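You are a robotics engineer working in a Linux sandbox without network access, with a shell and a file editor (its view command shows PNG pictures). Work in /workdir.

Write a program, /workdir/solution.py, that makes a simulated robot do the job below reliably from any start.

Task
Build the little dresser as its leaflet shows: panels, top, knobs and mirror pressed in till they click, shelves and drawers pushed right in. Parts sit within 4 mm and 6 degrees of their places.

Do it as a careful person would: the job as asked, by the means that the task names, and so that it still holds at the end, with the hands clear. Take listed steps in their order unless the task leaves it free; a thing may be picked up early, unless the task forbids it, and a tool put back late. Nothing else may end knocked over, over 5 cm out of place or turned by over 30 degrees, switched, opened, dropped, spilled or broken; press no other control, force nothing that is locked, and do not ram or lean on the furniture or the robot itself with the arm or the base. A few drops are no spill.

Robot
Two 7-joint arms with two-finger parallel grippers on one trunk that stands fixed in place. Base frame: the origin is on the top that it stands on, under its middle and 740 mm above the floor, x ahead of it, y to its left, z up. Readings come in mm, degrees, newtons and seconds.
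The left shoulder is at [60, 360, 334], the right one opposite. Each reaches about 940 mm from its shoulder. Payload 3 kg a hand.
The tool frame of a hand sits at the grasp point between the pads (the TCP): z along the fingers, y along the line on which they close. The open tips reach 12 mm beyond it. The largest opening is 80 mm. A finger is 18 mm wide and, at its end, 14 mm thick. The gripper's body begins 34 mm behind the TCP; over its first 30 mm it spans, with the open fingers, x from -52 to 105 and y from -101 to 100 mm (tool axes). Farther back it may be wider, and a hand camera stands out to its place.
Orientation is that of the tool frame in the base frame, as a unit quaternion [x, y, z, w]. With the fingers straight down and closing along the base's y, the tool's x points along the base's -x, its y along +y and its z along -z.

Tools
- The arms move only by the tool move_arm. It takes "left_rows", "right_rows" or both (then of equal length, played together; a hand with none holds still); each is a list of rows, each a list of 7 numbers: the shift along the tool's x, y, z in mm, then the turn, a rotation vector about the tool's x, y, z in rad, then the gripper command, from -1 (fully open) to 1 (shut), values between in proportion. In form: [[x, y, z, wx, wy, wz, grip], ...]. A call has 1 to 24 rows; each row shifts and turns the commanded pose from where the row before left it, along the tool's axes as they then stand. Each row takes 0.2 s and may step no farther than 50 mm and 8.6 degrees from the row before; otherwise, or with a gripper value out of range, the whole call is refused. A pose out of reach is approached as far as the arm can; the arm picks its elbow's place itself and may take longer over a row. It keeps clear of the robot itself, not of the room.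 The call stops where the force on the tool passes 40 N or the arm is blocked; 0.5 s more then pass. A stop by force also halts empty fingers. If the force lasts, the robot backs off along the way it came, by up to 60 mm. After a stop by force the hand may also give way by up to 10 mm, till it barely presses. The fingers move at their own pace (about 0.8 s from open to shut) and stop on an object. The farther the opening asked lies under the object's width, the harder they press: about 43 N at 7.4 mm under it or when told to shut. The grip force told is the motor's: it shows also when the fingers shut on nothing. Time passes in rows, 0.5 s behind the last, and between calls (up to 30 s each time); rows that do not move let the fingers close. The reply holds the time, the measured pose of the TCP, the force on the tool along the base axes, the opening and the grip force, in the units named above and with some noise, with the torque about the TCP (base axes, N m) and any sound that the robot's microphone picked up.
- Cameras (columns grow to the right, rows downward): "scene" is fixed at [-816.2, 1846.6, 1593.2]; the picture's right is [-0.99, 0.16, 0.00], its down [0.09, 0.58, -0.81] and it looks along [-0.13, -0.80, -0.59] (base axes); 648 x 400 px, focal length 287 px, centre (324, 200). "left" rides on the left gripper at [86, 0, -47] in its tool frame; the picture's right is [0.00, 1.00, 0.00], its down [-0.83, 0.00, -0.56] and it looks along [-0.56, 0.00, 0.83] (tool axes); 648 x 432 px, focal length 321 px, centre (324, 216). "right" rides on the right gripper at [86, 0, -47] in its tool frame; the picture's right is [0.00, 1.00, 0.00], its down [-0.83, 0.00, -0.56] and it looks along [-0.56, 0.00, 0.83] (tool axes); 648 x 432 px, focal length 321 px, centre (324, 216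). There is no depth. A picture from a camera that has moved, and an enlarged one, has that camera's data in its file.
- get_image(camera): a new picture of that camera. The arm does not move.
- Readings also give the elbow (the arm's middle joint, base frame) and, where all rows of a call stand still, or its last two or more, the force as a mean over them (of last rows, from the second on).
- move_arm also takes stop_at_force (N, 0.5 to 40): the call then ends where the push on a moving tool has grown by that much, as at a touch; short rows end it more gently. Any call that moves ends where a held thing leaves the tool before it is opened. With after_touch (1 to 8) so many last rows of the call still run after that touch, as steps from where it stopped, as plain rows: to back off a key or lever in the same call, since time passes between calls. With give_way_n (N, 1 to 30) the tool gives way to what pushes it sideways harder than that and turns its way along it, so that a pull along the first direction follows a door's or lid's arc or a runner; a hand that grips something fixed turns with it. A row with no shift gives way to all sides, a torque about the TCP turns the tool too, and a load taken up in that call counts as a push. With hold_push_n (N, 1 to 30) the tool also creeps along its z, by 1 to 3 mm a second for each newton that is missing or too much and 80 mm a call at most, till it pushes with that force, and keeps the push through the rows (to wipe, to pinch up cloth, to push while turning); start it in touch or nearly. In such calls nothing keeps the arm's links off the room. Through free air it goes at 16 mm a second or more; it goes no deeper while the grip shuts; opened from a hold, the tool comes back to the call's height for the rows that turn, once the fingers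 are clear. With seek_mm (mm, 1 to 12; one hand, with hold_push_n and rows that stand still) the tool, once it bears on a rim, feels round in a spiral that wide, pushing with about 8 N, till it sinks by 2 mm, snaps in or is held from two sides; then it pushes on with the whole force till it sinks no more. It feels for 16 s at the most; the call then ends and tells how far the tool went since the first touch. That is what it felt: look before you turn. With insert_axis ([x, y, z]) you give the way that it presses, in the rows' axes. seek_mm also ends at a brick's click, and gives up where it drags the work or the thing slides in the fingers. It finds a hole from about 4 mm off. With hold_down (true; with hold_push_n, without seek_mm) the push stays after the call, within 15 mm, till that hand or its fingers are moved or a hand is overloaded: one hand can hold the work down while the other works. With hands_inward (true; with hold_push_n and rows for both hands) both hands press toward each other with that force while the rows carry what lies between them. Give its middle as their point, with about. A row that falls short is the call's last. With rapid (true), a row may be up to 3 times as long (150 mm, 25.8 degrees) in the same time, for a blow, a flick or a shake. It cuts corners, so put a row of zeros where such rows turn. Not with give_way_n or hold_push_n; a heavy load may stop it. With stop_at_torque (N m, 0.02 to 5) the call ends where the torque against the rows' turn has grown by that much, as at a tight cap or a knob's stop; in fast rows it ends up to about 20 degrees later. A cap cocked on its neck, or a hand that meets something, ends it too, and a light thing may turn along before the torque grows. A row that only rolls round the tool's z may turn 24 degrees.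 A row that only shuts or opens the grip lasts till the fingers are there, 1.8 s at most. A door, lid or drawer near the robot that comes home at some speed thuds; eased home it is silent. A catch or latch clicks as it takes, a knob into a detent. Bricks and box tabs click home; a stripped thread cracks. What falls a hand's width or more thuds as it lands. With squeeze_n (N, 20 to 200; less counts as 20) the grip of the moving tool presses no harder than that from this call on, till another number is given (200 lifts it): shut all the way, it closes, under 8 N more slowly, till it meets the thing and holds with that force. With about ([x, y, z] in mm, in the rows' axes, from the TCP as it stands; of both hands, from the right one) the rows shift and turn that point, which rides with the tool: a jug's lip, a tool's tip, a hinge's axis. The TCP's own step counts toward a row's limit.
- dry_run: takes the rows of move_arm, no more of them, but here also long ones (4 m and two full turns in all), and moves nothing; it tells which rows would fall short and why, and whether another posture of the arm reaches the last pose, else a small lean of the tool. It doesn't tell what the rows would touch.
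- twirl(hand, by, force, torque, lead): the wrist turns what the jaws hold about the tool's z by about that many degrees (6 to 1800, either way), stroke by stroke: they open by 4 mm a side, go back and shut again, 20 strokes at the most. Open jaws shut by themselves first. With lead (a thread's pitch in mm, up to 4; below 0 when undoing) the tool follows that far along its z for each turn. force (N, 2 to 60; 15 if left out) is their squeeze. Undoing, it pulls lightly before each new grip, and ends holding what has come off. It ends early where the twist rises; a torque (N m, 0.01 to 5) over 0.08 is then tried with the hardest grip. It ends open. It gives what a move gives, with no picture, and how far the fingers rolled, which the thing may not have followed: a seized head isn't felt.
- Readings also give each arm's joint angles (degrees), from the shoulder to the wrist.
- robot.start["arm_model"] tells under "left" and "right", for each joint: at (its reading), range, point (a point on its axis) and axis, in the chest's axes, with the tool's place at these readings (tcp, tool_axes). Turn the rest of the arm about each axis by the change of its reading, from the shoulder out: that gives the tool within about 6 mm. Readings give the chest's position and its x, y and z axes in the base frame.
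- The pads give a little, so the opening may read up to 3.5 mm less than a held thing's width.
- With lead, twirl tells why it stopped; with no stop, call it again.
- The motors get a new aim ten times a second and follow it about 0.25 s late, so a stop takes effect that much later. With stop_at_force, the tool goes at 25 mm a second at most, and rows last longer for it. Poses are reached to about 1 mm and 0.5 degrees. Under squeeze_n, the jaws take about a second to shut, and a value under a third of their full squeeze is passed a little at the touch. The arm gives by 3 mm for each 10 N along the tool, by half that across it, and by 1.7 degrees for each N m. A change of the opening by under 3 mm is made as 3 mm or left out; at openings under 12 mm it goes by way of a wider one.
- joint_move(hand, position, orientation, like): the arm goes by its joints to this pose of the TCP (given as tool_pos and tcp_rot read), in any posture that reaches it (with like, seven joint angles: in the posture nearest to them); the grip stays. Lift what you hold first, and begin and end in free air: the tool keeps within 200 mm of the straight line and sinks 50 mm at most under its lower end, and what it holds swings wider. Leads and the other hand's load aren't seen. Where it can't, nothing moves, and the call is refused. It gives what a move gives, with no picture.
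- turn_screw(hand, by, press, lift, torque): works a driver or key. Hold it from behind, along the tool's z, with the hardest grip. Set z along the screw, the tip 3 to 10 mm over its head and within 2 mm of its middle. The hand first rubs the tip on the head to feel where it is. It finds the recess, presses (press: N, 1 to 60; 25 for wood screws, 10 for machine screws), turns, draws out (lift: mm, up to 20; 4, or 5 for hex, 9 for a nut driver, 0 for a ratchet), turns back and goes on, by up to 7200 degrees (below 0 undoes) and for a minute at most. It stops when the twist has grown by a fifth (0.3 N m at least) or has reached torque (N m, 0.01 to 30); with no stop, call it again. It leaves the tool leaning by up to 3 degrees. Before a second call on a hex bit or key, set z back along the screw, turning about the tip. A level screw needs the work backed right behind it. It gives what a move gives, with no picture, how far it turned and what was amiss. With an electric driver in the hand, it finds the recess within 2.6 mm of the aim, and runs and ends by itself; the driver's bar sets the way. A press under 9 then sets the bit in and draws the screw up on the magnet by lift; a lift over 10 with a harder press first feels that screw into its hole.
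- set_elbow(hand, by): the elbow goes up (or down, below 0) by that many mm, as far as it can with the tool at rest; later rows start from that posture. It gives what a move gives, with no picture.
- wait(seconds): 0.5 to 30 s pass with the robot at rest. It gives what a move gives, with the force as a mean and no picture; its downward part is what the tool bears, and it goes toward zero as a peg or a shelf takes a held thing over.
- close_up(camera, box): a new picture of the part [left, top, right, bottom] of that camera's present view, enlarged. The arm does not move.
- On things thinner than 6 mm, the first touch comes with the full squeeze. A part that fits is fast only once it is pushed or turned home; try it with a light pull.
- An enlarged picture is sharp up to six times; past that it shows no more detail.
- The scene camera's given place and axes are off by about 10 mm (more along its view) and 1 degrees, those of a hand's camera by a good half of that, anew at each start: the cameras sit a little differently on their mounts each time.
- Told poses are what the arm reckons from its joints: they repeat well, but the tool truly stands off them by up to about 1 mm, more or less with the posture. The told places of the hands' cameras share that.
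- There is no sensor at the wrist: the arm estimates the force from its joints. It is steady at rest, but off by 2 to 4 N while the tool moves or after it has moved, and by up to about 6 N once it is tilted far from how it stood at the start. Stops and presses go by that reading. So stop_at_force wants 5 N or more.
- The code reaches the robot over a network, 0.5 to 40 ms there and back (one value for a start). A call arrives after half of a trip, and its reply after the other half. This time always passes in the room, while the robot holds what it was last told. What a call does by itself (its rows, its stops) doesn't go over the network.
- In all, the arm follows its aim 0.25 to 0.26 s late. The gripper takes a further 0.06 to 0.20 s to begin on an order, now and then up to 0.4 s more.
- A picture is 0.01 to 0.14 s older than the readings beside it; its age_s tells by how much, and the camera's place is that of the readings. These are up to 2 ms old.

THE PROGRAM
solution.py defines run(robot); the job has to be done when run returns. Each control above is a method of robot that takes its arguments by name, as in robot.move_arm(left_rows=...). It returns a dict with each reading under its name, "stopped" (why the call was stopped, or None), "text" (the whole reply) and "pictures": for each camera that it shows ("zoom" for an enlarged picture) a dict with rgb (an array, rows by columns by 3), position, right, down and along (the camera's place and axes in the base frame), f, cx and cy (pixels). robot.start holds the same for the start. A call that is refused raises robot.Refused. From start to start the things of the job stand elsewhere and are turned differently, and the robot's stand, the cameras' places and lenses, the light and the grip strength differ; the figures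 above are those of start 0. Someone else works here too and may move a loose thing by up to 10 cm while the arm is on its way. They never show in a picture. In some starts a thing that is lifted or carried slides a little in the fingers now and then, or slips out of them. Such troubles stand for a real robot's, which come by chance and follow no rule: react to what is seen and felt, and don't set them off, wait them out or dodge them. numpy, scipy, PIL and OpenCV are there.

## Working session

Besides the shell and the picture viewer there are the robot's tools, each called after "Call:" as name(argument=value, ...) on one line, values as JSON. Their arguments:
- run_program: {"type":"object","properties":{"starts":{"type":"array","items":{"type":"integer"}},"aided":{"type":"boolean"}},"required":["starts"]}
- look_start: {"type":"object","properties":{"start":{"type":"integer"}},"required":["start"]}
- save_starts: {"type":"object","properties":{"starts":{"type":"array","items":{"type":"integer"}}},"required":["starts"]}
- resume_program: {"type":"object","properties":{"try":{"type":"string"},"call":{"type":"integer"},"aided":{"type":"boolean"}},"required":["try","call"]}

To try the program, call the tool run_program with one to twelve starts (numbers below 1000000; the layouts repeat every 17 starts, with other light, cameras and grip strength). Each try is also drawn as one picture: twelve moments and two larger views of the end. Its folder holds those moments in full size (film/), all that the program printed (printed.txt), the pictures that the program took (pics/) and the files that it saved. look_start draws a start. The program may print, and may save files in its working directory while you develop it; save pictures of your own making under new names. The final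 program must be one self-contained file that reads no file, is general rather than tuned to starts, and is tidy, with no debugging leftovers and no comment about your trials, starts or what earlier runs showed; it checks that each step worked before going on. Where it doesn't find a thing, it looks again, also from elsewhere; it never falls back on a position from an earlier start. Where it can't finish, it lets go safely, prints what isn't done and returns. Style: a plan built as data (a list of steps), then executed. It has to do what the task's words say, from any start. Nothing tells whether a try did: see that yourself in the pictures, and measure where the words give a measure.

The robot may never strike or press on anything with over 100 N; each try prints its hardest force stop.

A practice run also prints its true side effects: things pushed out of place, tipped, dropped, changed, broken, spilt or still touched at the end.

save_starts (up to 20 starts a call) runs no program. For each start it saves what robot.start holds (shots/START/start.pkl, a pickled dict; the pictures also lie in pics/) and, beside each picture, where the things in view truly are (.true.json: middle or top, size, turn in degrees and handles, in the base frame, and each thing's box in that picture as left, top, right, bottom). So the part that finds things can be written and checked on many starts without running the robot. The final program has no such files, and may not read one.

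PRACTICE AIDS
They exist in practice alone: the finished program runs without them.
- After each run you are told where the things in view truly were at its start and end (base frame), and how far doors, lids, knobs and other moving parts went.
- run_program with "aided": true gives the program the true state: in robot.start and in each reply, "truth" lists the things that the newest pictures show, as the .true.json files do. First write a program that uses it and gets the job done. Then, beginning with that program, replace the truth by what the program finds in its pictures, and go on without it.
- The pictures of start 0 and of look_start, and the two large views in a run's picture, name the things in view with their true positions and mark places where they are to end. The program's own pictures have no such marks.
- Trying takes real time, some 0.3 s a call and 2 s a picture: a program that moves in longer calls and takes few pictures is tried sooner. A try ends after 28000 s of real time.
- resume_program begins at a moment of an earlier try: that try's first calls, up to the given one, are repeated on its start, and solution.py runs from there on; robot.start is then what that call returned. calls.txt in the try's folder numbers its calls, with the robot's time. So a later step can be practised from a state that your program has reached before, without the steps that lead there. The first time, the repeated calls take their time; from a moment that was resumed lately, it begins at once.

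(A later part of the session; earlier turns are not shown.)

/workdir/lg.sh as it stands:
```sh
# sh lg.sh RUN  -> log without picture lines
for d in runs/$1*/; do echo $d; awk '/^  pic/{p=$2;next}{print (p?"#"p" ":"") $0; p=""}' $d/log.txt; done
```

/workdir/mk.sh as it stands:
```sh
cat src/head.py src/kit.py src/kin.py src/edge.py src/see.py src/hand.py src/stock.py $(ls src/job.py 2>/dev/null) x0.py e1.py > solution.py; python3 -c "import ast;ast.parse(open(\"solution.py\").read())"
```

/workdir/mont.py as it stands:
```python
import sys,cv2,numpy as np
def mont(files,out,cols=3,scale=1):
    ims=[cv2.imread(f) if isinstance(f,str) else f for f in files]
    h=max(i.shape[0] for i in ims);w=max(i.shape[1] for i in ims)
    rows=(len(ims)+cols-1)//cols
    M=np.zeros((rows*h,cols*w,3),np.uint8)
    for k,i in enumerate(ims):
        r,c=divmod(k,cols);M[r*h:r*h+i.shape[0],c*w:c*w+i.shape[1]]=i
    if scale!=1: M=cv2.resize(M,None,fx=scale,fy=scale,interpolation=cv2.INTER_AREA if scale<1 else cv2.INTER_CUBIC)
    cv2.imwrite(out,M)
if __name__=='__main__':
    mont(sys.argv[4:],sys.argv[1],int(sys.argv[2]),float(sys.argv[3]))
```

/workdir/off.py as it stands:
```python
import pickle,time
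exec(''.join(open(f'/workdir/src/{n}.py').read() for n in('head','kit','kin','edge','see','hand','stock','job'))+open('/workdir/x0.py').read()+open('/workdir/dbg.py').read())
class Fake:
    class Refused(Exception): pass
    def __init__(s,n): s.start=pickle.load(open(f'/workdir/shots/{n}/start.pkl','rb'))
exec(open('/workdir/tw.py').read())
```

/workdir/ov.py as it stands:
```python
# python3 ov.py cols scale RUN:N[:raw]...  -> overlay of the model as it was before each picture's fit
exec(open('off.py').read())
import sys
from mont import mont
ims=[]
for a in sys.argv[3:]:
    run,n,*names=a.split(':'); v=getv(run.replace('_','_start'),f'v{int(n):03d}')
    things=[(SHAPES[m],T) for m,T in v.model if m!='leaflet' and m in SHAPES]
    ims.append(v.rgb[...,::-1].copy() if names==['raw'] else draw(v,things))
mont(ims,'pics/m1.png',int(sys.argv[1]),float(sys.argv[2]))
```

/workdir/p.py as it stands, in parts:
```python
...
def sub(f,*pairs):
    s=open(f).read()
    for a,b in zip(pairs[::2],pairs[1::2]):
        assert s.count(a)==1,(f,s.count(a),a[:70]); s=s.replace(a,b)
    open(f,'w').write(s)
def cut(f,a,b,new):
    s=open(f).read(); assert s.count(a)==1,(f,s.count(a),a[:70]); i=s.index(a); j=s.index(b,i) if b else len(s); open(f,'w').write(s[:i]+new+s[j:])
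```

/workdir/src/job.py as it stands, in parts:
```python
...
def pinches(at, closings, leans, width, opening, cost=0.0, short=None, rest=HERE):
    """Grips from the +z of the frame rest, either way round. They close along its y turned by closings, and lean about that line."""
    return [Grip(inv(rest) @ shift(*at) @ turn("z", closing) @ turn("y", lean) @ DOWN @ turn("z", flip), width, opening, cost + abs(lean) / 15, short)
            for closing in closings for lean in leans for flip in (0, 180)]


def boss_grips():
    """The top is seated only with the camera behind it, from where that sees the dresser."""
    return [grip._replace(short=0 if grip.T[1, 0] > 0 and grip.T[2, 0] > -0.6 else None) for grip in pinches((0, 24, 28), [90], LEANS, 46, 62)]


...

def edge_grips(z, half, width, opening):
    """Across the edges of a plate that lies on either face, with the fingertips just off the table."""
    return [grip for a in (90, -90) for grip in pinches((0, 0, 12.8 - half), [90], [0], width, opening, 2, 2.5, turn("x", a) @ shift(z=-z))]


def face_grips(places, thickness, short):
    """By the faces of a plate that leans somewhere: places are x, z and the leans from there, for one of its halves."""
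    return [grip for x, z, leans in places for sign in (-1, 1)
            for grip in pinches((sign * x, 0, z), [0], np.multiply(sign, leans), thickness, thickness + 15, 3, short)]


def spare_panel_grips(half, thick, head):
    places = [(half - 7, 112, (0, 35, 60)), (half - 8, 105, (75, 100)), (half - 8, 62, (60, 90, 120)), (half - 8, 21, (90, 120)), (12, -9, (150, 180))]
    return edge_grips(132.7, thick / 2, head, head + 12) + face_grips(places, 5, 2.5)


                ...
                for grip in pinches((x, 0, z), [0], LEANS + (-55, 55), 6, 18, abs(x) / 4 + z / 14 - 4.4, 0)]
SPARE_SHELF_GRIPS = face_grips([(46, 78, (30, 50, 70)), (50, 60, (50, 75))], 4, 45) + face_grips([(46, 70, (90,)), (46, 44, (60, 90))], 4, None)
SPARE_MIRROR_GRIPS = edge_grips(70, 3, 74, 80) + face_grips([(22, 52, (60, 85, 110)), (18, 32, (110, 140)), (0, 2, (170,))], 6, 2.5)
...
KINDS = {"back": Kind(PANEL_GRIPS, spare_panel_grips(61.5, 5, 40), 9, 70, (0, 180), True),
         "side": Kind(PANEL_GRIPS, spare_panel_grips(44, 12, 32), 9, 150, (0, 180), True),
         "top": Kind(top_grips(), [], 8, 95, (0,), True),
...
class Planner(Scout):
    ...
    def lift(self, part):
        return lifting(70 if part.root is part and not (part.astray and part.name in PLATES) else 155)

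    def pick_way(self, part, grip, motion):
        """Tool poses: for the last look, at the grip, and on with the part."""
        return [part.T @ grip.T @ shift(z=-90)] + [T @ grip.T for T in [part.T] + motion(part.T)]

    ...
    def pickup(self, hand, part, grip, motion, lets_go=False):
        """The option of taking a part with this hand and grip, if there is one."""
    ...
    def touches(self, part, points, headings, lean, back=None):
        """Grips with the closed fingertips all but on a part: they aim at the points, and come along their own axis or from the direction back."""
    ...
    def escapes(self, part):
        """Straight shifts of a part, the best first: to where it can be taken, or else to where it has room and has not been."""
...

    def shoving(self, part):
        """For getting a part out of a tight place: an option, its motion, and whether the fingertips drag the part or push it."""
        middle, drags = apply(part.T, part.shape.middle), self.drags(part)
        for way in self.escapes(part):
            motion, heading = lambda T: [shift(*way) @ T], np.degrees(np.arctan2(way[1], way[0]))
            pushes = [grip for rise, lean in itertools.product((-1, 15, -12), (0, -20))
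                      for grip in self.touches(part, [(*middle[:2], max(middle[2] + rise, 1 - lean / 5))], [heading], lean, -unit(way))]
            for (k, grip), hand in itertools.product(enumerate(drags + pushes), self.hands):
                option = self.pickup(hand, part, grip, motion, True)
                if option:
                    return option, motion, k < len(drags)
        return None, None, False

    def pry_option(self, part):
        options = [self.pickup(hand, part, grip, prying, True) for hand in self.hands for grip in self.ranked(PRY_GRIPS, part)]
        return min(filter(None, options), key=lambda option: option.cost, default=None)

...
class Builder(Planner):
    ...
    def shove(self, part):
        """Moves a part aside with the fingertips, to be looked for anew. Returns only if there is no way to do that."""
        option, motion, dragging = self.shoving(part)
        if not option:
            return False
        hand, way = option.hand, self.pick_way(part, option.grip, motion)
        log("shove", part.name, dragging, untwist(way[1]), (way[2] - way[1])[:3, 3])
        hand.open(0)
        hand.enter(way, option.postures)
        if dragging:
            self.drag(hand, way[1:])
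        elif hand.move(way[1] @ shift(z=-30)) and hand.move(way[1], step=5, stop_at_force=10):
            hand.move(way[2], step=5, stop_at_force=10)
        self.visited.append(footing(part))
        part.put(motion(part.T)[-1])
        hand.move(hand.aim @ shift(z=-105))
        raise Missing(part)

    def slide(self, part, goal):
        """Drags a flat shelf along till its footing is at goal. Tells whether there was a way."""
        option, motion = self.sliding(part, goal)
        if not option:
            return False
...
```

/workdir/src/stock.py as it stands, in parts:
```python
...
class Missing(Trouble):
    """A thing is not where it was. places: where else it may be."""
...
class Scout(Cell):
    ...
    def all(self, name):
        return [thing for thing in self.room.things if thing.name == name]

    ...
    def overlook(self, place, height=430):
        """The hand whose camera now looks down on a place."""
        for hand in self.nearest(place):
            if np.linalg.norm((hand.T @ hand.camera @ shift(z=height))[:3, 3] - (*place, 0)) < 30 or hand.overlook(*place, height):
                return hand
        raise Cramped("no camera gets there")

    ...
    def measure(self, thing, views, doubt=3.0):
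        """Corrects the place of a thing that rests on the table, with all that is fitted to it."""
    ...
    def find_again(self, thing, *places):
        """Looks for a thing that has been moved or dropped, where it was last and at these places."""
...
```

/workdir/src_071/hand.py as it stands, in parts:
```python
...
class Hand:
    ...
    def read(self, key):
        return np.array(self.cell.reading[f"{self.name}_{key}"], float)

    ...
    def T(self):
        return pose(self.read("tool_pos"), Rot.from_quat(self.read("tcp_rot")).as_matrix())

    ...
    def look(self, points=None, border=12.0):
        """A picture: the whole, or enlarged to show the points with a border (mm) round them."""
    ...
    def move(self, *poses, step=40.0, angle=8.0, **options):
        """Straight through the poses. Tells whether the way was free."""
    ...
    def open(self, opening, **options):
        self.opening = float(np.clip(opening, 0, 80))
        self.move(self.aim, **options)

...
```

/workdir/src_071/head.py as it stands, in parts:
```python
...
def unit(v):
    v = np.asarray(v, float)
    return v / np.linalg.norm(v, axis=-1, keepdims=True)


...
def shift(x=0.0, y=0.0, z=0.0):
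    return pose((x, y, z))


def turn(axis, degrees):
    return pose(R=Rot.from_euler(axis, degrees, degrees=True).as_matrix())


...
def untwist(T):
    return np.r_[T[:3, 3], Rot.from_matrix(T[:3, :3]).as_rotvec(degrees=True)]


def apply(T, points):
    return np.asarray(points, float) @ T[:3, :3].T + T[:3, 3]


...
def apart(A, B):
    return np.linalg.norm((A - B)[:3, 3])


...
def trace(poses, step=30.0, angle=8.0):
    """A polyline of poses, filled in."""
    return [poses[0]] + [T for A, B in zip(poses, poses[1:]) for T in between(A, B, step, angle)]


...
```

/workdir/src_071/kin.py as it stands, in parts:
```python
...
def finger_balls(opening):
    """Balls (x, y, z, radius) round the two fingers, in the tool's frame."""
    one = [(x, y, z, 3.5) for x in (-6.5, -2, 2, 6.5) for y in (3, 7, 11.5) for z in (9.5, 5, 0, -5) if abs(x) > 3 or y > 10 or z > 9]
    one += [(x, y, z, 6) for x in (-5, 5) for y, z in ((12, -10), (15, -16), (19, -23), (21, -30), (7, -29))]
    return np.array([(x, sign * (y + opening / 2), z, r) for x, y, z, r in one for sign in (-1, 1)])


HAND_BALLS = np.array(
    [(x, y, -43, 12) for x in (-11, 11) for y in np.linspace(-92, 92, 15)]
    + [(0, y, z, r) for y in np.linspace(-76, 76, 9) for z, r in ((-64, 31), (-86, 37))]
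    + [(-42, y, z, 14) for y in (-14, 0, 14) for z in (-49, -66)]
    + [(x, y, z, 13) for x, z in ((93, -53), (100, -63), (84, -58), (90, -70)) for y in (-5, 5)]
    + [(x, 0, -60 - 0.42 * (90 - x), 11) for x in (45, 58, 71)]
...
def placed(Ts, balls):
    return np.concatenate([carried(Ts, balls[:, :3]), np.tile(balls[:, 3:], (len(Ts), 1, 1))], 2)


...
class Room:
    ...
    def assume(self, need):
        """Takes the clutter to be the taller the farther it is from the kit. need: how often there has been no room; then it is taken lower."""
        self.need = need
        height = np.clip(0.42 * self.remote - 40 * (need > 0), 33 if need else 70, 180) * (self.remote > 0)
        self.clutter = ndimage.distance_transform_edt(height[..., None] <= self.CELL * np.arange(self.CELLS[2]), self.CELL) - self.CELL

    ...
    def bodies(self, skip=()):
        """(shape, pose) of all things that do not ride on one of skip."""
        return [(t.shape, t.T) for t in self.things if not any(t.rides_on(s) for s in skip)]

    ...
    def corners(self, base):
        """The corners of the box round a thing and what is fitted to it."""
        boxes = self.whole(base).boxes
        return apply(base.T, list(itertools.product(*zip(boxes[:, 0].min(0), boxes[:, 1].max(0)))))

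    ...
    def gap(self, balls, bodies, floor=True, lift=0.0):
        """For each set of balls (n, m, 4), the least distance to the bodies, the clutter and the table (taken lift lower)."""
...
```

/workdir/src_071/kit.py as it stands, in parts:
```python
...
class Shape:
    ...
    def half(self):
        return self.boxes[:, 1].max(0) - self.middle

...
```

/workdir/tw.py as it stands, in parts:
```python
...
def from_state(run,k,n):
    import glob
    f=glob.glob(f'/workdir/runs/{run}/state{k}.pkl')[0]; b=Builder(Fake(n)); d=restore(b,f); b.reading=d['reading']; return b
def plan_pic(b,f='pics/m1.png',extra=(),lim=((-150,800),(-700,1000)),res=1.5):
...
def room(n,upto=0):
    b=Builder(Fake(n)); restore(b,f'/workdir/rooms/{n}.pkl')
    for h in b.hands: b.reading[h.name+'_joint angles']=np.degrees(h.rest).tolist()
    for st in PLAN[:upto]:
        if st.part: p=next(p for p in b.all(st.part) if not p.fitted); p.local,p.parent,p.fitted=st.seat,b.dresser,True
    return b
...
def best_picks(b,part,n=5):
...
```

```bash
cd /workdir && sed -i 's/and grip.T\[2, 0\] > -0.6 else None/and grip.T[2, 0] < 0.6 else None/' src/job.py && python3 ov.py 2 1 071_57:31 071_57:32 071_57:33 071_57:34 && sh st.sh 071_start57 3 200 | head -40
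```

```text
== 3 press the right side in
TROUBLE no grip gets the side to its place
TROUBLE no grip gets the side to its place
shove side True [494.9 515.3 50.4 -0.0 180.0 -0.0] [140.0 -2.2 0.0]
  STOP 273.50 row12l 8 [-8.0 21.9 -9.3 142.8 12.3 16.1 -28.4] [495.7 514.5 43.0 -0.0 -179.9 -0.0] [-0.5 0.8 2.1]
dragged [-0.8 -0.8 7.4 -0.0 0.1 0.0] [0.3 -1.0 10.1 0.2 0.5 0.2] [0.0 1.0 1.0]
TROUBLE the side is not where it was
#43 again side [615.7 516.3 0.0] 4 0.65 154.15 [586.5 466.5 33.1 -98.9 21.9 -19.0]
shove side True [611.7 519.2 48.1 -0.0 180.0 -0.0] [35.1 -35.6 0.0]
  STOP 335.50 row12l 8 [-0.6 33.9 -14.3 120.0 17.1 28.0 -27.7] [612.2 518.9 42.1 0.2 -179.9 -0.0] [-0.6 1.0 4.0]
dragged [-0.5 -0.3 6.0 -0.0 0.1 -0.1] [0.4 3.2 6.8 -0.1 0.1 -0.1] [-5.7 6.0 8.3]
TROUBLE the side is not where it was
#47 again side [651.7 485.8 0.0] 4 0.65 162.55 [614.0 438.5 34.3 34.8 119.4 99.7]
shove side True [645.4 487.9 49.6 -0.0 180.0 -0.0] [15.1 -47.7 0.0]
  STOP 403.70 row12l 8 [-18.5 35.8 5.9 114.9 -6.4 29.7 -8.3] [645.5 488.2 41.9 0.2 180.0 -0.5] [-1.3 0.9 3.5]
dragged [-0.1 0.3 7.7 0.3 0.0 0.1] [-1.4 3.0 8.8 -0.0 -0.2 0.1] [0.8 7.7 9.0]
TROUBLE the side is not where it was
#51 again side [664.8 448.9 0.0] 4 0.65 155.74 [623.1 405.4 26.9 -95.5 32.8 -29.5]
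shove side True [660.1 451.0 43.2 -0.0 180.0 0.0] [-7.7 -49.4 0.0]
  STOP 465.70 row11l 8 [-7.9 36.6 -0.7 113.2 0.8 30.2 -9.3] [660.6 451.1 41.9 0.2 179.9 0.0] [-0.7 0.5 3.4]
dragged [-0.5 0.1 1.3 0.0 -0.1 0.1] [-2.8 4.3 -0.5 -0.5 -0.5 0.0] [1.4 9.4 11.0]
TROUBLE the side is not where it was
#55 again side [664.0 418.3 0.0] 4 0.66 169.41 [619.2 377.4 30.9 -95.6 36.6 -31.9]
shove side True [659.1 420.3 46.2 -46.6 173.9 0.0] [-11.0 -48.8 0.0]
  STOP 532.60 row12l 8 [-52.0 51.3 47.7 110.3 -55.0 44.9 57.8] [659.3 420.6 42.2 46.4 -173.8 -0.2] [0.0 0.7 0.2]
dragged [-0.4 0.2 4.0 -0.1 0.1 0.1] [-4.2 2.4 5.9 -0.1 -0.1 -0.0] [0.5 8.9 11.2]
TROUBLE the side is not where it was
#59 again side [654.7 376.1 0.0] 4 0.52 62.14 [607.1 335.6 16.3 -82.7 34.2 -37.0]
shove side True [679.1 405.7 44.7 0.0 180.0 0.0] [3.7 -49.9 0.0]
  STOP 604.20 row12l 8 [-3.3 38.6 -0.9 109.6 0.9 32.1 -4.6] [679.4 405.5 39.3 0.2 -179.7 -0.2] [0.2 1.4 2.1]
dragged [-0.3 -0.2 5.4 -0.1 0.3 -0.1] [-1.6 4.8 1.7 -0.3 -0.1 -0.2] [1.3 10.3 11.8]
TROUBLE the side is not where it was
#63 again side [659.6 335.9 0.0] 4 0.58 106.33 [609.2 299.0 4.3 -74.7 33.0 -41.9]
TROUBLE no grip gets the side to its place
TROUBLE no grip gets the side to its place
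done 3 False clock 633.70 cpu 143.20
```

View /workdir/pics/m1.png

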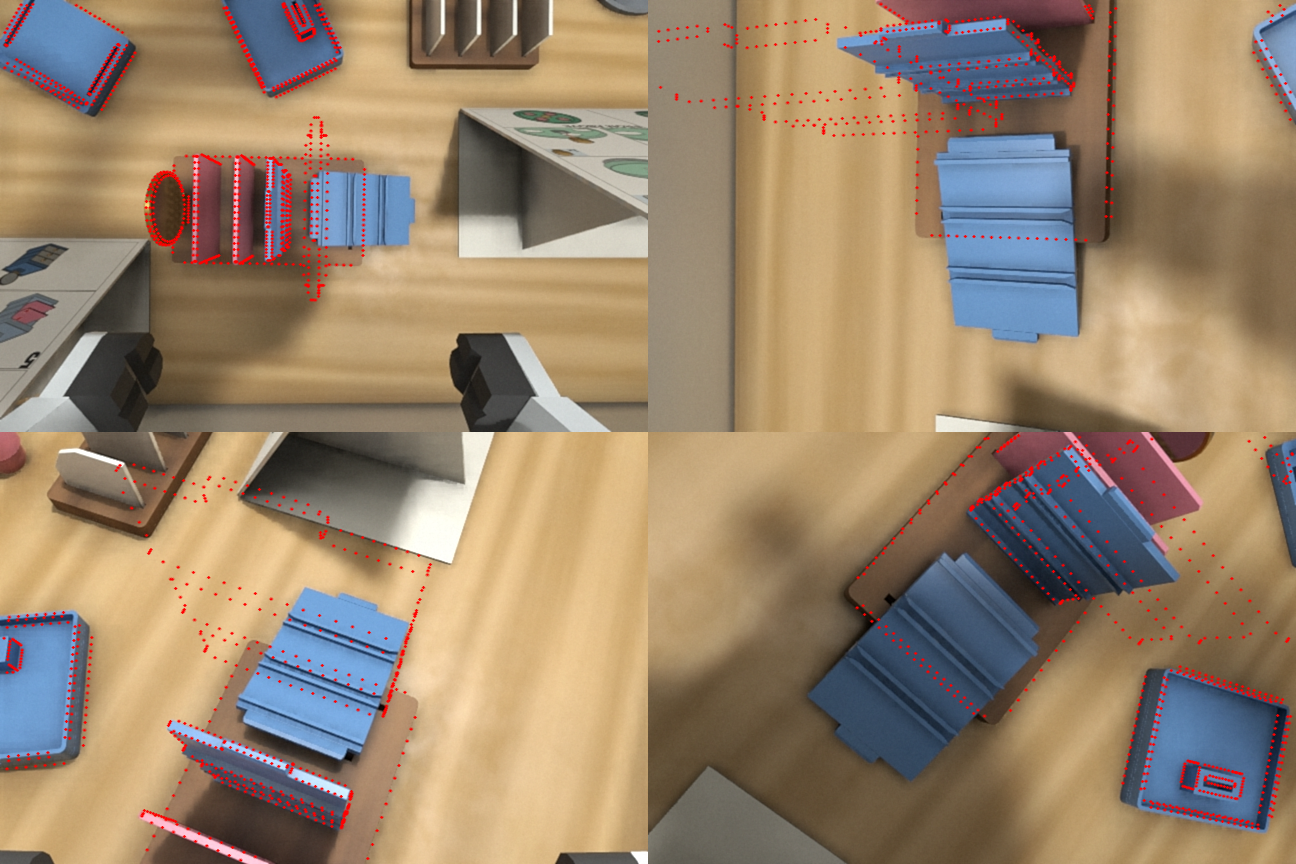

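```bash
cd /workdir && python3 - <<'E'
from p import *
cut('src/job.py','def edge_grips','def face_grips','''def edge_grips(z, height, width, opening, slope=0):
    """Across the edges of a plate that lies on either face, with the fingertips just off the table. height: of the plate's middle at the grip."""
    rests = [shift(z=height) @ turn("x", sign * (90 + slope)) @ shift(z=-z) for sign in (1, -1)]
    return [grip for rest in rests for grip in pinches((0, 0, 12.8), [90], [0], width, opening, 2 + slope / 20, 2.5, rest)]


''')
sub('src/job.py','''    return edge_grips(132.7, thick / 2, head, head + 12) + face_grips(places, 5, 2.5)''',
'''    sloping = [grip for slope in (8, 14, 20, 27) for grip in edge_grips(133.5, 2.5 - slope / 10, head, head + 12, slope)]
    return edge_grips(132.7, thick / 2, head, head + 12) + sloping + face_grips(places, 5, 2.5)''')
cut('src/job.py','    def shoving','    def pry_option','''    def pushes(self, part, way):
        """Where the closed fingertips may be set against a part to push it along way."""
        middle, heading = apply(part.T, part.shape.middle), np.degrees(np.arctan2(way[1], way[0]))
        return [grip for rise, lean in itertools.product((-1, 15, -12), (0, -20))
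                for grip in self.touches(part, [(*middle[:2], max(middle[2] + rise, 1 - lean / 5))], [heading], lean, -unit(way))]

    def shoving(self, part):
        """For getting a part out of a tight place: an option, its motion, and whether the fingertips drag the part or push it.

        A plate that lies on something is rather pushed, as dragging takes that along."""
        drags, ways = self.drags(part), self.escapes(part)
        tries = list(itertools.product(ways, (True, False)))
        if apply(part.T, part.shape.middle)[2] > 12:
            tries.sort(key=lambda pair: pair[1])
        for way, dragging in tries:
            motion = lambda T: [shift(*way) @ T]
            for grip, hand in itertools.product(drags if dragging else self.pushes(part, way), self.hands):
                option = self.pickup(hand, part, grip, motion, True)
                if option:
                    return option, motion, dragging
        return None, None, False

''')
E
cat t13.py; cat t14.py; python3 t13.py 071_start57:3:side
```

```text
exec(open('off.py').read())
from mont import mont
import sys
ims=[]
for a in sys.argv[1:]:
    run,k=a.split(":")[:2]
    b=from_state(run,int(k),int(run.split('start')[1])%17); b.room.assume(2)
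    part=[p for p in b.room.things if (p.astray or len(a.split(":"))>2) and not p.fitted and p.name!="plinth" and p.name in KINDS and (len(a.split(":"))<3 or p.name==a.split(":")[2])][0]
    c=footing(part)[:2,3]
    print(run,part.name,untwist(footing(part)).round()[[0,1,5]],part.T[2].round(2))
    best_picks(b,part,7)
    ims.append(plan_pic(b,None,extra=[(part.shape,part.T)],lim=((c[0]-220,c[0]+220),(c[1]-220,c[1]+220)),res=0.95))
mont(ims,'pics/m1.png',3,1)
exec(open('off.py').read())
import sys
for a in sys.argv[1:]:
    run,k=a.split(":")[:2]
    b=from_state(run,int(k),int(run.split('start')[1])%17); b.room.assume(2)
    part=[p for p in b.room.things if (p.astray or len(a.split(":"))>2) and not p.fitted and p.name!="plinth" and p.name in KINDS and (len(a.split(":"))<3 or p.name==a.split(":")[2])][0]
    t=time.time(); r=b.shoving(part)
    print(run,'picks',len(list(itertools.islice(b.picks(part,b.grips_of(part)),3))),r[0] and (r[2],(r[1](HERE)[0])[:2,3],untwist(part.T@r[0].grip.T).round()),round(time.time()-t))
071_start57 side [495. 515. 179.] [-0.01  0.96 -0.28 38.83]
side [493.8  458.14  38.83] 0 fit; 11:-0.3 4:-0.8 2:-14.9 11:-18.3 4:-18.3 2:-32.2 8:-38.4
```

```bash
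cd /workdir && grep -n "def best_picks" -A22 tw.py dbg.py | cut -d- -f3- | head -40; grep -n "def fits" -A26 src/hand.py; grep -n "def finger_balls" -A14 src/kin.py; grep -n "def gap" -A22 src/kin.py;  grep -n "def assume" -A14 src/kin.py
```

```text
tw.py:70:def best_picks(b,part,n=5):
    out=[]
    for g in b.grips_of(part):
        way=b.pick_way(part,g,b.lift(part))
        if way[0][2,2]>-0.2: continue
        h=b.hands[0]; s=min(h.fits(way[:2],g.opening,[part.root]),h.fits(way[1:],g.opening,[part.root],skip=[part])); out.append((s,g,way))
    out.sort(key=lambda x:-x[0])
    print(part.name,part.T[:3,3],sum(s>0 for s,_,_ in out),'fit;',' '.join(f"{np.degrees(np.arccos(-w[0][2,2])):.0f}:{s:.1f}"+(''.join(h.name[0].upper() for h in b.hands if h.postures(w,b.load(part,g))) if s>0 else '') for s,g,w in out[:n])); return out
157:    def fits(self, poses, opening, near=(), load=(), skip=(), margin=2.0):
158-        """What the hand and its load have to spare along the poses: they may come right up to the things near, and keep margin from others."""
159-        poses, margin = trace(poses, 12, 5), margin - 0.7 * self.room.need
160-        balls = placed(poses, np.vstack([HAND_BALLS, finger_balls(opening)]))
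161-        far = self.room.bodies([self, *near, *skip])
162-        close = [(t.shape, t.T) for t in self.room.things if any(t.rides_on(n) for n in near) and not any(t.rides_on(s) for s in skip)]
163-        spare = min(self.room.gap(balls, far, lift=margin + 1).min() - margin, self.room.gap(balls, close, False).min() + 0.5)
164-        if len(load) and spare > 0:
165-            spare = min(spare, self.room.gap(placed(poses, skin_balls(load, 15)), far, lift=60).min() - margin / 2)
166-        return spare
167-
168-    def follow(self, ways, seeds, load=(), skip=(), beside=None):
169-        """For ways (n, k, 4, 4): which of them the arm can follow from which first postures, and at what cost."""
170-        arm, which = self.arm, np.repeat(np.arange(len(ways)), seeds)
171-        q = self.rng.uniform(arm.lo, arm.hi, (len(which), 7))
172-        q[:, 0] = np.arctan2(*(ways[which, -1, :2, 3] - arm.points[0, :2]).T[::-1]) * arm.axes[0, 2] + self.rng.uniform(-1.3, 1.3, len(q))
173-        q[0] = self.q
174-        q, good = arm.solve(ways[which, -1], q, 28, 0.3)
175-        kept = np.flatnonzero(good)[np.unique(np.c_[which, np.rint(q / 0.2)][good], axis=0, return_index=True)[1]]
176-        which, way = which[kept], q[kept, None]
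177-        for k in range(ways.shape[1])[-2::-1]:
178-            if len(which):
179-                q, good = arm.solve(ways[which, k], way[:, 0], 6)
180-                good &= (np.abs(q - way[:, 0]).max(1) < 0.6) & (arm.slack(q) > 4)
181-                which, way = which[good], np.concatenate([q[:, None], way], 1)[good]
182-        if not len(which):
183-            return []
72:def finger_balls(opening):
73-    """Balls (x, y, z, radius) round the two fingers, in the tool's frame."""
74-    one = [(x, y, z, 3.5) for x in (-6.5, -2, 2, 6.5) for y in (3, 7, 11.5) for z in (9.5, 5, 0, -5) if abs(x) > 3 or y > 10 or z > 9]
75-    one += [(x, y, z, 6) for x in (-5, 5) for y, z in ((12, -10), (15, -16), (19, -23), (21, -30), (7, -29))]
76-    return np.array([(x, sign * (y + opening / 2), z, r) for x, y, z, r in one for sign in (-1, 1)])
77-
78-
79-HAND_BALLS = np.array(
80-    [(x, y, -43, 12) for x in (-11, 11) for y in np.linspace(-92, 92, 15)]
81-    + [(0, y, z, r) for y in np.linspace(-76, 76, 9) for z, r in ((-64, 31), (-86, 37))]
82-    + [(-42, y, z, 14) for y in (-14, 0, 14) for z in (-49, -66)]
83-    + [(x, y, z, 13) for x, z in ((93, -53), (100, -63), (84, -58), (90, -70)) for y in (-5, 5)]
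84-    + [(x, 0, -60 - 0.42 * (90 - x), 11) for x in (45, 58, 71)]
85-    + [(0, 0, -125, 58), (0, 0, -155, 55)] + [(x, sign * y, z, 35) for x, y, z in ((42, 42, -118), (-6, 40, -115), (0, 70, -110)) for sign in (-1, 1)])
86-
182:    def gap(self, balls, bodies, floor=True, lift=0.0):
183-        """For each set of balls (n, m, 4), the least distance to the bodies, the clutter and the table (taken lift lower)."""
184-        centres, radii = balls[..., :3], balls[..., 3]
185-        least = np.full(radii.shape, 45.0)
186-        if floor:
187-            cell = np.rint((centres - self.CORNER) / self.CELL).astype(int)
188-            kept = np.clip(cell, 0, np.array(self.CELLS) - 1)
189-            beyond = self.CELL * np.linalg.norm(cell - kept, axis=-1)
190-            least = np.minimum(least, np.minimum(centres[..., 2] + lift, np.hypot(self.clutter[tuple(np.moveaxis(kept, -1, 0))], beyond)) - radii)
191-        for shape, T in bodies:
192-            local = (centres - T[:3, 3]) @ T[:3, :3]
193-            outside = np.maximum(shape.boxes[:, 0].min(0) - local, local - shape.boxes[:, 1].max(0)).max(-1) - radii
194-            near = outside < least
195-            if near.any():
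196-                d = np.maximum(shape.boxes[:, 0] - local[near][:, None], local[near][:, None] - shape.boxes[:, 1])
197-                d = np.linalg.norm(np.maximum(d, 0), axis=2) + np.minimum(d.max(2), 0)
198-                least[near] = np.minimum(least[near], d.min(1) - radii[near])
199-        return least.min(-1, initial=45.0)
144:    def assume(self, need):
145-        """Takes the clutter to be the taller the farther it is from the kit. need: how often there has been no room; then it is taken lower."""
146-        self.need = need
147-        height = np.clip(0.42 * self.remote - 40 * (need > 0), 33 if need else 70, 180) * (self.remote > 0)
148-        self.clutter = ndimage.distance_transform_edt(height[..., None] <= self.CELL * np.arange(self.CELLS[2]), self.CELL) - self.CELL
149-
150-    def is_clutter(self, points):
151-        """Which points lie on clutter, by the wall, or off the part of the table that is charted."""
152-        off = ((points < self.CORNER) | (points > self.CORNER + self.CELL * np.array(self.CELLS) - (55, 0, 0))).any(1)
153-        return off | (self.gap(np.c_[points, np.zeros(len(points))][:, None], [], lift=50) < 3)
154-
155-    def bodies(self, skip=()):
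156-        """(shape, pose) of all things that do not ride on one of skip."""
157-        return [(t.shape, t.T) for t in self.things if not any(t.rides_on(s) for s in skip)]
158-
```

```bash
cd /workdir && cat > t18.py <<'E'
exec(open('off.py').read())
b=from_state('071_start57',3,6); b.room.assume(2)
part=[p for p in b.room.things if p.astray and not p.fitted][0]
out=best_picks(b,part,4)
print(apply(part.T,[(x,y,128) for x in(-16,16) for y in(-2.5,2.5)]).round(1))
for s,g,way in out[:4]:
    balls=placed(trace(way[:2],12,5),np.vstack([HAND_BALLS,finger_balls(g.opening)]))
    print(untwist(g.T).round(1),untwist(way[1]).round(1),'floor',b.room.gap(balls,[],lift=1).min(),'part',b.room.gap(balls,[(part.shape,part.T)],False).min()+.5,'others',b.room.gap(balls,b.room.bodies([b.hands[0],part]),False).min())
E
python3 t18.py
```

```text
side [493.8  458.14  38.83] 0 fit; 11:-0.3 4:-0.8 2:-14.9 11:-18.3
[[512.2 580.2   1.2]
 [512.1 581.6   6. ]
 [480.2 580.7   0.9]
 [480.1 582.1   5.7]]
[  0.   11.6 127.6  49.   49.  -80. ] [ 496.1  583.9   14.7 -120.3  122.1   10.9] floor 1.2724781148914328 part -0.3307860790556192 others 8.048488343349192
[  0.   11.6 129.3  54.3  54.3 -77.6] [ 496.1  585.6   14.2 -124.   125.9    3.6] floor 1.416537753597554 part 0.5982836363364719 others -0.1681944559076669
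[  0.   11.4 130.7  58.9  58.9 -75.3] [ 496.1  586.8   13.6  125.5 -127.6    2.9] floor 1.039377356590295 part 1.3195114986042231 others -14.295555860149413
[  0.   11.6 127.6  49.  -49.   80. ] [ 496.1  583.9   14.7 -122.7 -120.9  -12.5] floor 1.2724781148914328 part -0.3307860790556192 others -17.462785425404178
```

```bash
cd /workdir && python3 t14.py 071_start57:3:side; cat rs2.py; python3 rs2.py 071_start57:3:3:4 071_start55:4:4:5; sh mk.sh; cat cfg.json; tail -5 runs/071_start56/printed.txt
```

```text
071_start57 picks 0 (False, array([139.98,  -2.22]), array([437., 516.,  33.,   1., 180.,  -0.])) 4
# python3 rs2.py RUN:K:STEP:LAST ... -> cfg with several resume points
import sys,json,pickle
out=[]
for a in sys.argv[1:]:
    run,k,step,last=a.split(':'); d=f'/workdir/runs/{run}/'; st=pickle.load(open(d+f'state{k}.pkl','rb'))
    L=[l.split() for l in open(d+'calls.txt') if l.strip() and l.split()[0].isdigit()]
    print(run,st['clock'],[l[:3] for l in L if abs(float(l[1])-st['clock'])<0.06])
    out.append(dict(clock=st['clock'],state=d+f'state{k}.pkl',step=int(step),last=int(last)))
json.dump(dict(resume=out),open('/workdir/cfg.json','w'))
071_start57 247.5 [['215', '247.5', 's']]
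071_start55 252.8 [['215', '252.8', 's']]
{"resume": [{"clock": 247.5, "state": "/workdir/runs/071_start57/state3.pkl", "step": 3, "last": 4}, {"clock": 252.8, "state": "/workdir/runs/071_start55/state4.pkl", "step": 4, "last": 5}]}  File "solution.py", line 2454, in _alarm
    def _alarm(*a): raise RuntimeError('too slow')
                    ^^^^^^^^^^^^^^^^^^^^^^^^^^^^^^
RuntimeError: too slow
```

Call:
resume_program(try="071_start57", call=215)

```text
start 57: the program ran to its end; ended at 655 s after 208 calls; force stops 0; side effects: none; picture: runs/072_start57/film.png
truly, at the start (base frame, mm): dresser plinth middle [295.0, 139.0, 9.0], turned -120.0 degrees; slide-in shelf middle [495.0, 375.0, 49.0], turned -1.0 degrees; slide-in shelf middle [494.0, 334.0, 49.0], turned -1.0 degrees; little drawer middle [250.0, -19.0, 19.0], turned 177.0 degrees; little drawer middle [425.0, -14.0, 19.0], turned -180.0 degrees; little drawer middle [256.0, -163.0, 19.0], turned 174.0 degrees; back panel middle [497.0, 498.0, 80.0], turned -1.0 degrees; side panel middle [497.0, 457.0, 80.0], turned -91.0 degrees; side panel middle [496.0, 416.0, 80.0], turned -91.0 degrees; dresser top middle [265.0, 412.0, 14.0], turned 26.0 degrees; drawer knob middle [462.0, -166.0, 20.0], turned -126.0 degrees; round mirror middle [494.0, 293.0, 57.0], turned -1.0 degrees; dresser leaflet middle [626.0, 31.0, 133.0], turned -90.0 degrees; panel block middle [495.0, 396.0, 10.0], turned -91.0 degrees; knob block middle [421.0, -137.0, 9.0], turned -126.0 degrees; dish divider middle [265.0, 595.0, 35.0], turned -180.0 degrees
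truly, at the end (base frame, mm): dresser plinth middle [297.0, 139.0, 9.0], turned -122.0 degrees; slide-in shelf middle [551.0, 354.0, 49.0], turned -32.0 degrees; slide-in shelf middle [528.0, 320.0, 49.0], turned -32.0 degrees; little drawer middle [250.0, -19.0, 19.0], turned 177.0 degrees; little drawer middle [425.0, -14.0, 19.0], turned -180.0 degrees; little drawer middle [256.0, -163.0, 19.0], turned 174.0 degrees; back panel middle [335.0, 116.0, 79.0], turned -122.0 degrees; side panel middle [670.0, 345.0, 16.0], turned -32.0 degrees; side panel middle [326.0, 191.0, 79.0], turned -121.0 degrees; dresser top middle [265.0, 412.0, 14.0], turned 26.0 degrees; drawer knob middle [380.0, -108.0, 20.0], turned -126.0 degrees; drawer knob middle [421.0, -137.0, 20.0], turned -126.0 degrees; drawer knob middle [462.0, -166.0, 20.0], turned -126.0 degrees; round mirror middle [507.0, 285.0, 57.0], turned -32.0 degrees
press the right side in: no grip gets the side to its place
press the right side in: no grip gets the side to its place
press the right side in: the side is not where it was
press the right side in: the side is not where it was
press the right side in: the side is not where it was
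press the right side in: the side is not where it was
press the right side in: the side is not where it was
press the right side in: the side is not where it was
press the right side in: no grip gets the side to its place
press the right side in: no grip gets the side to its place
FAILED 3
```

Call:
resume_program(try="071_start55", call=215)

```text
start 55: the program ran to its end; ended at 373 s after 93 calls; force stops 0; side effects: none; picture: runs/073_start55/film.png
truly, at the start (base frame, mm): dresser plinth middle [341.0, 462.0, 9.0], turned 151.0 degrees; slide-in shelf middle [497.0, 671.0, 49.0], turned -8.0 degrees; slide-in shelf middle [492.0, 630.0, 49.0], turned -8.0 degrees; little drawer middle [236.0, 303.0, 19.0], turned 180.0 degrees; little drawer middle [444.0, 301.0, 19.0], turned 179.0 degrees; little drawer middle [284.0, 149.0, 19.0], turned -179.0 degrees; back panel middle [514.0, 793.0, 80.0], turned -8.0 degrees; side panel middle [508.0, 752.0, 80.0], turned -98.0 degrees; side panel middle [503.0, 712.0, 80.0], turned -98.0 degrees; dresser top middle [182.0, 661.0, 14.0], turned -104.0 degrees; drawer knob middle [512.0, 86.0, 8.0], turned 35.0 degrees; round mirror middle [486.0, 590.0, 57.0], turned -8.0 degrees; bearing ball middle [10.0, 870.0, 16.0], turned 90.0 degrees; brush cup middle [80.0, 907.0, 23.0], turned -90.0 degrees; brush cup middle [155.0, 907.0, 23.0], turned -90.0 degrees; bearing ball middle [10.0, 914.0, 16.0], turned 90.0 degrees
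truly, at the end (base frame, mm): dresser plinth middle [339.0, 760.0, 9.0], turned 90.0 degrees; slide-in shelf middle [497.0, 671.0, 49.0], turned -8.0 degrees; slide-in shelf middle [492.0, 630.0, 49.0], turned -8.0 degrees; little drawer middle [236.0, 303.0, 19.0], turned 180.0 degrees; little drawer middle [444.0, 301.0, 19.0], turned 179.0 degrees; little drawer middle [284.0, 149.0, 19.0], turned -179.0 degrees; back panel middle [295.0, 760.0, 79.0], turned -90.0 degrees; side panel middle [342.0, 819.0, 79.0], turned 90.0 degrees; dresser top middle [339.0, 760.0, 154.0], turned 90.0 degrees; round mirror middle [486.0, 590.0, 57.0], turned -8.0 degrees; dish divider middle [265.0, 895.0, 35.0], turned -180.0 degrees; panel block middle [500.0, 691.0, 10.0], turned -98.0 degrees; dish divider middle [265.0, 935.0, 35.0], turned -180.0 degrees; dish divider middle [265.0, 975.0, 35.0], turned -180.0 degrees; divider block middle [265.0, 955.0, 9.0], turned -90.0 degrees; brush cup middle [155.0, 907.0, 23.0], turned -90.0 degrees
```

```bash
cd /workdir && cut -c1-210 runs/072_start57/printed.txt | grep -v "^TROUBLE\|^press the" | head -40; ls runs/072_start57/pics | head -50 | tr '\n' ' '
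```

```text
FAILED 3
248_left.json 248_left.png 249_right.json 249_right.png 271_zoom.json 271_zoom.png 276_zoom.json 276_zoom.png 282_zoom.json 282_zoom.png 287_zoom.json 287_zoom.png 308_zoom.json 308_zoom.png 312_zoom.json 312_zoom.png 317_zoom.json 317_zoom.png 323_zoom.json 323_zoom.png 343_left.json 343_left.png 347_zoom.json 347_zoom.png 351_zoom.json 351_zoom.png 357_zoom.json 357_zoom.png 378_left.json 378_left.png 382_zoom.json 382_zoom.png 386_zoom.json 386_zoom.png 397_zoom.json 397_zoom.png 417_left.json 417_left.png 421_zoom.json 421_zoom.png 425_zoom.json 425_zoom.png 432_zoom.json 432_zoom.png 451_left.json 451_left.png 455_zoom.json 455_zoom.png 459_zoom.json 459_zoom.png 
```

```bash
cd /workdir && cat st.sh; ls runs/072_start57/; cut -c1-210 runs/072_start57/log.txt | grep -v "^TROUBLE\|^press the" | head -30
```

```text
# sh st.sh RUN STEP [width] -> log of one step
sh lg.sh $1 | sed -n "/^== $2 /,/^done $2 /p" | sed 's/stopped in row \([0-9]*\) (\([lr]\)[a-z]* hand): the force on the tool changed.*row.s lin[e]*/row\1\2/; s/; the commanded pose is now the measured one//' | cut -c1-${3:-170}
calls.txt
film
film.png
log.txt
pics
printed.txt
solution.py
state4.pkl
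v001.pkl
v002.pkl
v003.pkl
v004.pkl
v005.pkl
v006.pkl
v007.pkl
v008.pkl
v009.pkl
v010.pkl
v011.pkl
v012.pkl
v013.pkl
v014.pkl
v015.pkl
v016.pkl
v017.pkl
v018.pkl
v019.pkl
v020.pkl
v021.pkl
v022.pkl
v023.pkl
v024.pkl
== 3 press the right side in
shove side False [436.9 516.2 33.4 1.4 180.0 -0.0] [140.0 -2.2 0.0]
  pic 1
  pic 2
  pic 3
  pic 4
again side [634.1 481.9 0.0] 4 0.62 133.27 [599.9 436.3 35.2 -102.1 28.0 -20.4]
shove side False [606.0 548.1 30.8 103.3 147.4 -0.0] [17.0 -47.0 0.0]
  pic 5
  pic 6
  pic 7
  pic 8
again side [668.7 450.5 0.0] 4 0.65 159.32 [640.7 396.8 22.7 24.2 123.1 111.5]
shove side False [676.8 536.9 27.5 -16.4 -179.2 0.0] [-9.1 -49.2 0.0]
  pic 9
  pic 10
  pic 11
  pic 12
again side [659.2 442.3 0.0] 4 0.59 121.21 [623.6 391.9 27.7 -94.0 26.2 -22.4]
shove side False [654.5 534.8 31.7 0.9 180.0 -0.0] [-0.5 -50.0 0.0]
  pic 13
  pic 14
  pic 15
  pic 16
again side [660.9 431.4 0.0] 4 0.64 157.09 [623.7 381.4 27.3 31.4 109.9 109.0]
shove side False [657.9 527.9 37.8 -2.7 -180.0 0.0] [-1.5 -50.0 0.0]
  pic 17
  pic 18
  pic 19
  pic 20
```

```bash
cd /workdir && python3 ov.py 3 0.66 072_57:1:raw 072_57:2:raw 072_57:5:raw 072_57:6:raw 072_57:9:raw 072_57:21:raw
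```

```text
(no output)
```

View /workdir/pics/m1.png

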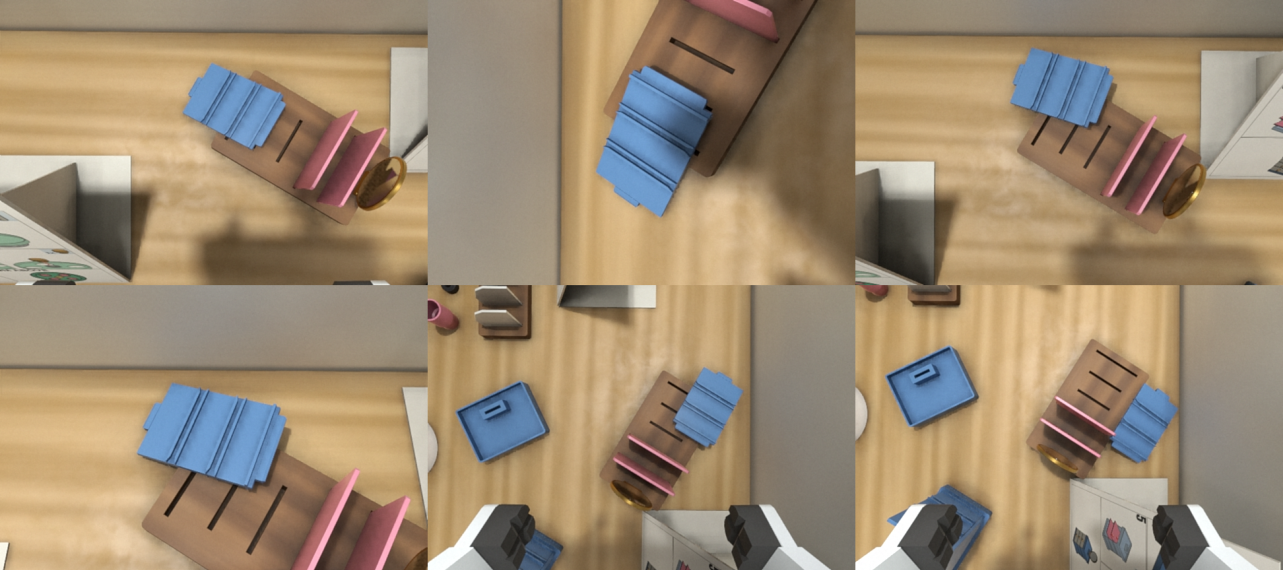

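```bash
cd /workdir && python3 - <<'E'
from p import *
sub('src/job.py','''        hand.move(hand.aim @ shift(z=-105))
        raise Missing(part)
''','''        hand.move(hand.aim @ shift(z=-105))
        self.find_again(part)
        for block in self.all("panel block") + self.all("knob block"):
            if apart(block.T, self.visited[-1]) < 2 * block.shape.half.max():
                self.measure(block, [self.overlook(block.T[:2, 3]).look(self.room.corners(block), 40)])
        return True
''',
'''"""Moves a part aside with the fingertips, to be looked for anew. Returns only if there is no way to do that."""''',
'''"""Moves a part aside with the fingertips, and sees where that and what it lay against have gone. Tells whether there was a way."""''',
'''SPARE_SHELF_GRIPS =''','''RIB_GRIPS = [grip for x in (0, -25, 25) for a in (90, -90) for grip in pinches((x, 0, 15.2), [0], [0], 53, 66, 8, rest=turn("x", a) @ shift(z=-62))]
SPARE_SHELF_GRIPS =''',
'''spare_panel_grips(44, 12, 32), 9''','''spare_panel_grips(44, 12, 32) + RIB_GRIPS, 9''')
E
python3 t13.py 071_start57:3:side;  sh mk.sh
```

```text
071_start57 side [495. 515. 179.] [-0.01  0.96 -0.28 38.83]
side [493.8  458.14  38.83] 0 fit; 11:-0.3 4:-0.8 2:-14.9 11:-18.3 4:-18.3 2:-32.2 8:-38.4
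```

Call:
resume_program(try="071_start57", call=215)

```text
start 57: the program ran to its end; ended at 677 s after 247 calls; force stops 0; side effects: none; picture: runs/074_start57/film.png
truly, at the start (base frame, mm): dresser plinth middle [295.0, 139.0, 9.0], turned -120.0 degrees; slide-in shelf middle [495.0, 375.0, 49.0], turned -1.0 degrees; slide-in shelf middle [494.0, 334.0, 49.0], turned -1.0 degrees; little drawer middle [250.0, -19.0, 19.0], turned 177.0 degrees; little drawer middle [425.0, -14.0, 19.0], turned -180.0 degrees; little drawer middle [256.0, -163.0, 19.0], turned 174.0 degrees; back panel middle [497.0, 498.0, 80.0], turned -1.0 degrees; side panel middle [497.0, 457.0, 80.0], turned -91.0 degrees; side panel middle [496.0, 416.0, 80.0], turned -91.0 degrees; dresser top middle [265.0, 412.0, 14.0], turned 26.0 degrees; drawer knob middle [462.0, -166.0, 20.0], turned -126.0 degrees; round mirror middle [494.0, 293.0, 57.0], turned -1.0 degrees; dresser leaflet middle [626.0, 31.0, 133.0], turned -90.0 degrees; panel block middle [495.0, 396.0, 10.0], turned -91.0 degrees; knob block middle [421.0, -137.0, 9.0], turned -126.0 degrees; dish divider middle [265.0, 595.0, 35.0], turned -180.0 degrees
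truly, at the end (base frame, mm): dresser plinth middle [297.0, 139.0, 9.0], turned -122.0 degrees; slide-in shelf middle [555.0, 366.0, 49.0], turned -30.0 degrees; slide-in shelf middle [534.0, 331.0, 49.0], turned -30.0 degrees; little drawer middle [250.0, -19.0, 19.0], turned 177.0 degrees; little drawer middle [425.0, -14.0, 19.0], turned -180.0 degrees; little drawer middle [256.0, -163.0, 19.0], turned 174.0 degrees; back panel middle [335.0, 116.0, 79.0], turned -122.0 degrees; side panel middle [629.0, 488.0, 21.0], turned 57.0 degrees; side panel middle [326.0, 191.0, 79.0], turned -121.0 degrees; dresser top middle [265.0, 412.0, 14.0], turned 26.0 degrees; drawer knob middle [380.0, -108.0, 20.0], turned -126.0 degrees; drawer knob middle [421.0, -137.0, 20.0], turned -126.0 degrees; drawer knob middle [462.0, -166.0, 20.0], turned -126.0 degrees; round mirror middle [514.0, 296.0, 57.0], turned -29.0 degrees
press the right side in: no grip gets the side to its place
press the right side in: no grip gets the side to its place
press the right side in: the panel block is not where it was
press the right side in: the panel block is nowhere to be seen
press the right side in: the panel block is nowhere to be seen
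FAILED 3
```

```bash
cd /workdir && cat > t18.py <<'E'
exec(open('off.py').read())
from mont import mont
b=from_state('071_start57',3,6); b.room.assume(2)
part=[p for p in b.room.things if p.astray and not p.fitted][0]
for g in RIB_GRIPS:
    way=b.pick_way(part,g,b.lift(part))
    if way[0][2,2]>0: continue
    balls=placed(trace(way[:2],12,5),np.vstack([HAND_BALLS,finger_balls(g.opening)]))
    print(untwist(way[1]).round(1),'floor',b.room.gap(balls,[],lift=1).min().round(1),'part',b.room.gap(balls,[(part.shape,part.T)],False).min().round(1)+.5,[(t.name,b.room.gap(balls,[(t.shape,t.T)],False).min().round(1)) for t in b.room.things[2:] if b.room.gap(balls,[(t.shape,t.T)],False).min()<5])
c=part.T[:2,3]
mont([plan_pic(b,None,extra=[(part.shape,part.T)],lim=((c[0]-320,c[0]+320),(c[1]-320,c[1]+320)),res=1)],'pics/m1.png',1,1)
E
python3 t18.py; cut -c1-200 runs/074_start57/log.txt | grep -v "pic " | head -20
```

```text
[494.8 521.9  36.3 163.9  -1.4   0.7] floor 12.3 part 0.2 [('leaflet', np.float64(-40.9)), ('side', np.float64(-0.3))]
[494.8 521.9  36.3   1.5 177.7 -25.1] floor 12.3 part 0.2 [('leaflet', np.float64(-40.9)), ('side', np.float64(-0.3))]
[519.8 521.5  36.6 163.9  -1.4   0.7] floor 12.6 part 0.2 [('leaflet', np.float64(-41.2)), ('side', np.float64(-0.3))]
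[519.8 521.5  36.6   1.5 177.7 -25.1] floor 12.6 part 0.2 [('leaflet', np.float64(-41.2)), ('side', np.float64(-0.3))]
[469.8 522.3  36.  163.9  -1.4   0.7] floor 12.0 part 0.2 [('leaflet', np.float64(-39.4)), ('side', np.float64(-0.3))]
[469.8 522.3  36.    1.5 177.7 -25.1] floor 12.0 part 0.2 [('leaflet', np.float64(-39.4)), ('side', np.float64(-0.3))]
== 3 press the right side in
TROUBLE no grip gets the side to its place
TROUBLE no grip gets the side to its place
shove side False [436.9 516.2 33.4 1.4 180.0 -0.0] [140.0 -2.2 0.0]
again side [634.8 480.8 0.0] 4 0.59 112.37 [597.8 437.2 39.8 -103.2 30.8 -22.7]
measure panel block 0.16 [1.4 10.3 -0.0 0.0 0.0 -6.5]
TROUBLE the panel block is not where it was
again panel block [556.3 357.3 0.0] 4 0.26 -51.19 [565.7 334.5 291.4 -9.9 149.4 50.4]
again panel block [216.9 669.0 0.0] 4 0.24 -35.53 [226.2 668.0 315.7 143.0 -76.0 23.4]
again panel block [155.5 935.2 0.0] 4 0.42 -2.65 [161.1 864.4 303.5 -71.5 -95.3 -37.0]
again panel block [263.4 585.4 0.0] 4 0.24 -25.15 [315.3 570.5 318.2 -88.8 -117.5 77.8]
TROUBLE the panel block is nowhere to be seen
again panel block [556.6 357.1 0.0] 4 0.18 -50.45 [567.9 369.6 320.6 -144.9 -33.7 26.0]
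again panel block [215.3 669.1 0.0] 4 0.25 -18.15 [222.5 678.3 355.6 143.3 -59.9 19.2]
again panel block [155.2 938.2 0.0] 4 0.35 -7.50 [199.6 932.6 346.3 -103.6 -117.4 80.1]
again panel block [266.7 585.9 0.0] 4 0.33 -9.52 [276.2 512.1 305.8 -69.0 -57.5 1.5]
TROUBLE the panel block is nowhere to be seen
done 3 False clock 659.90 cpu 151.11
```

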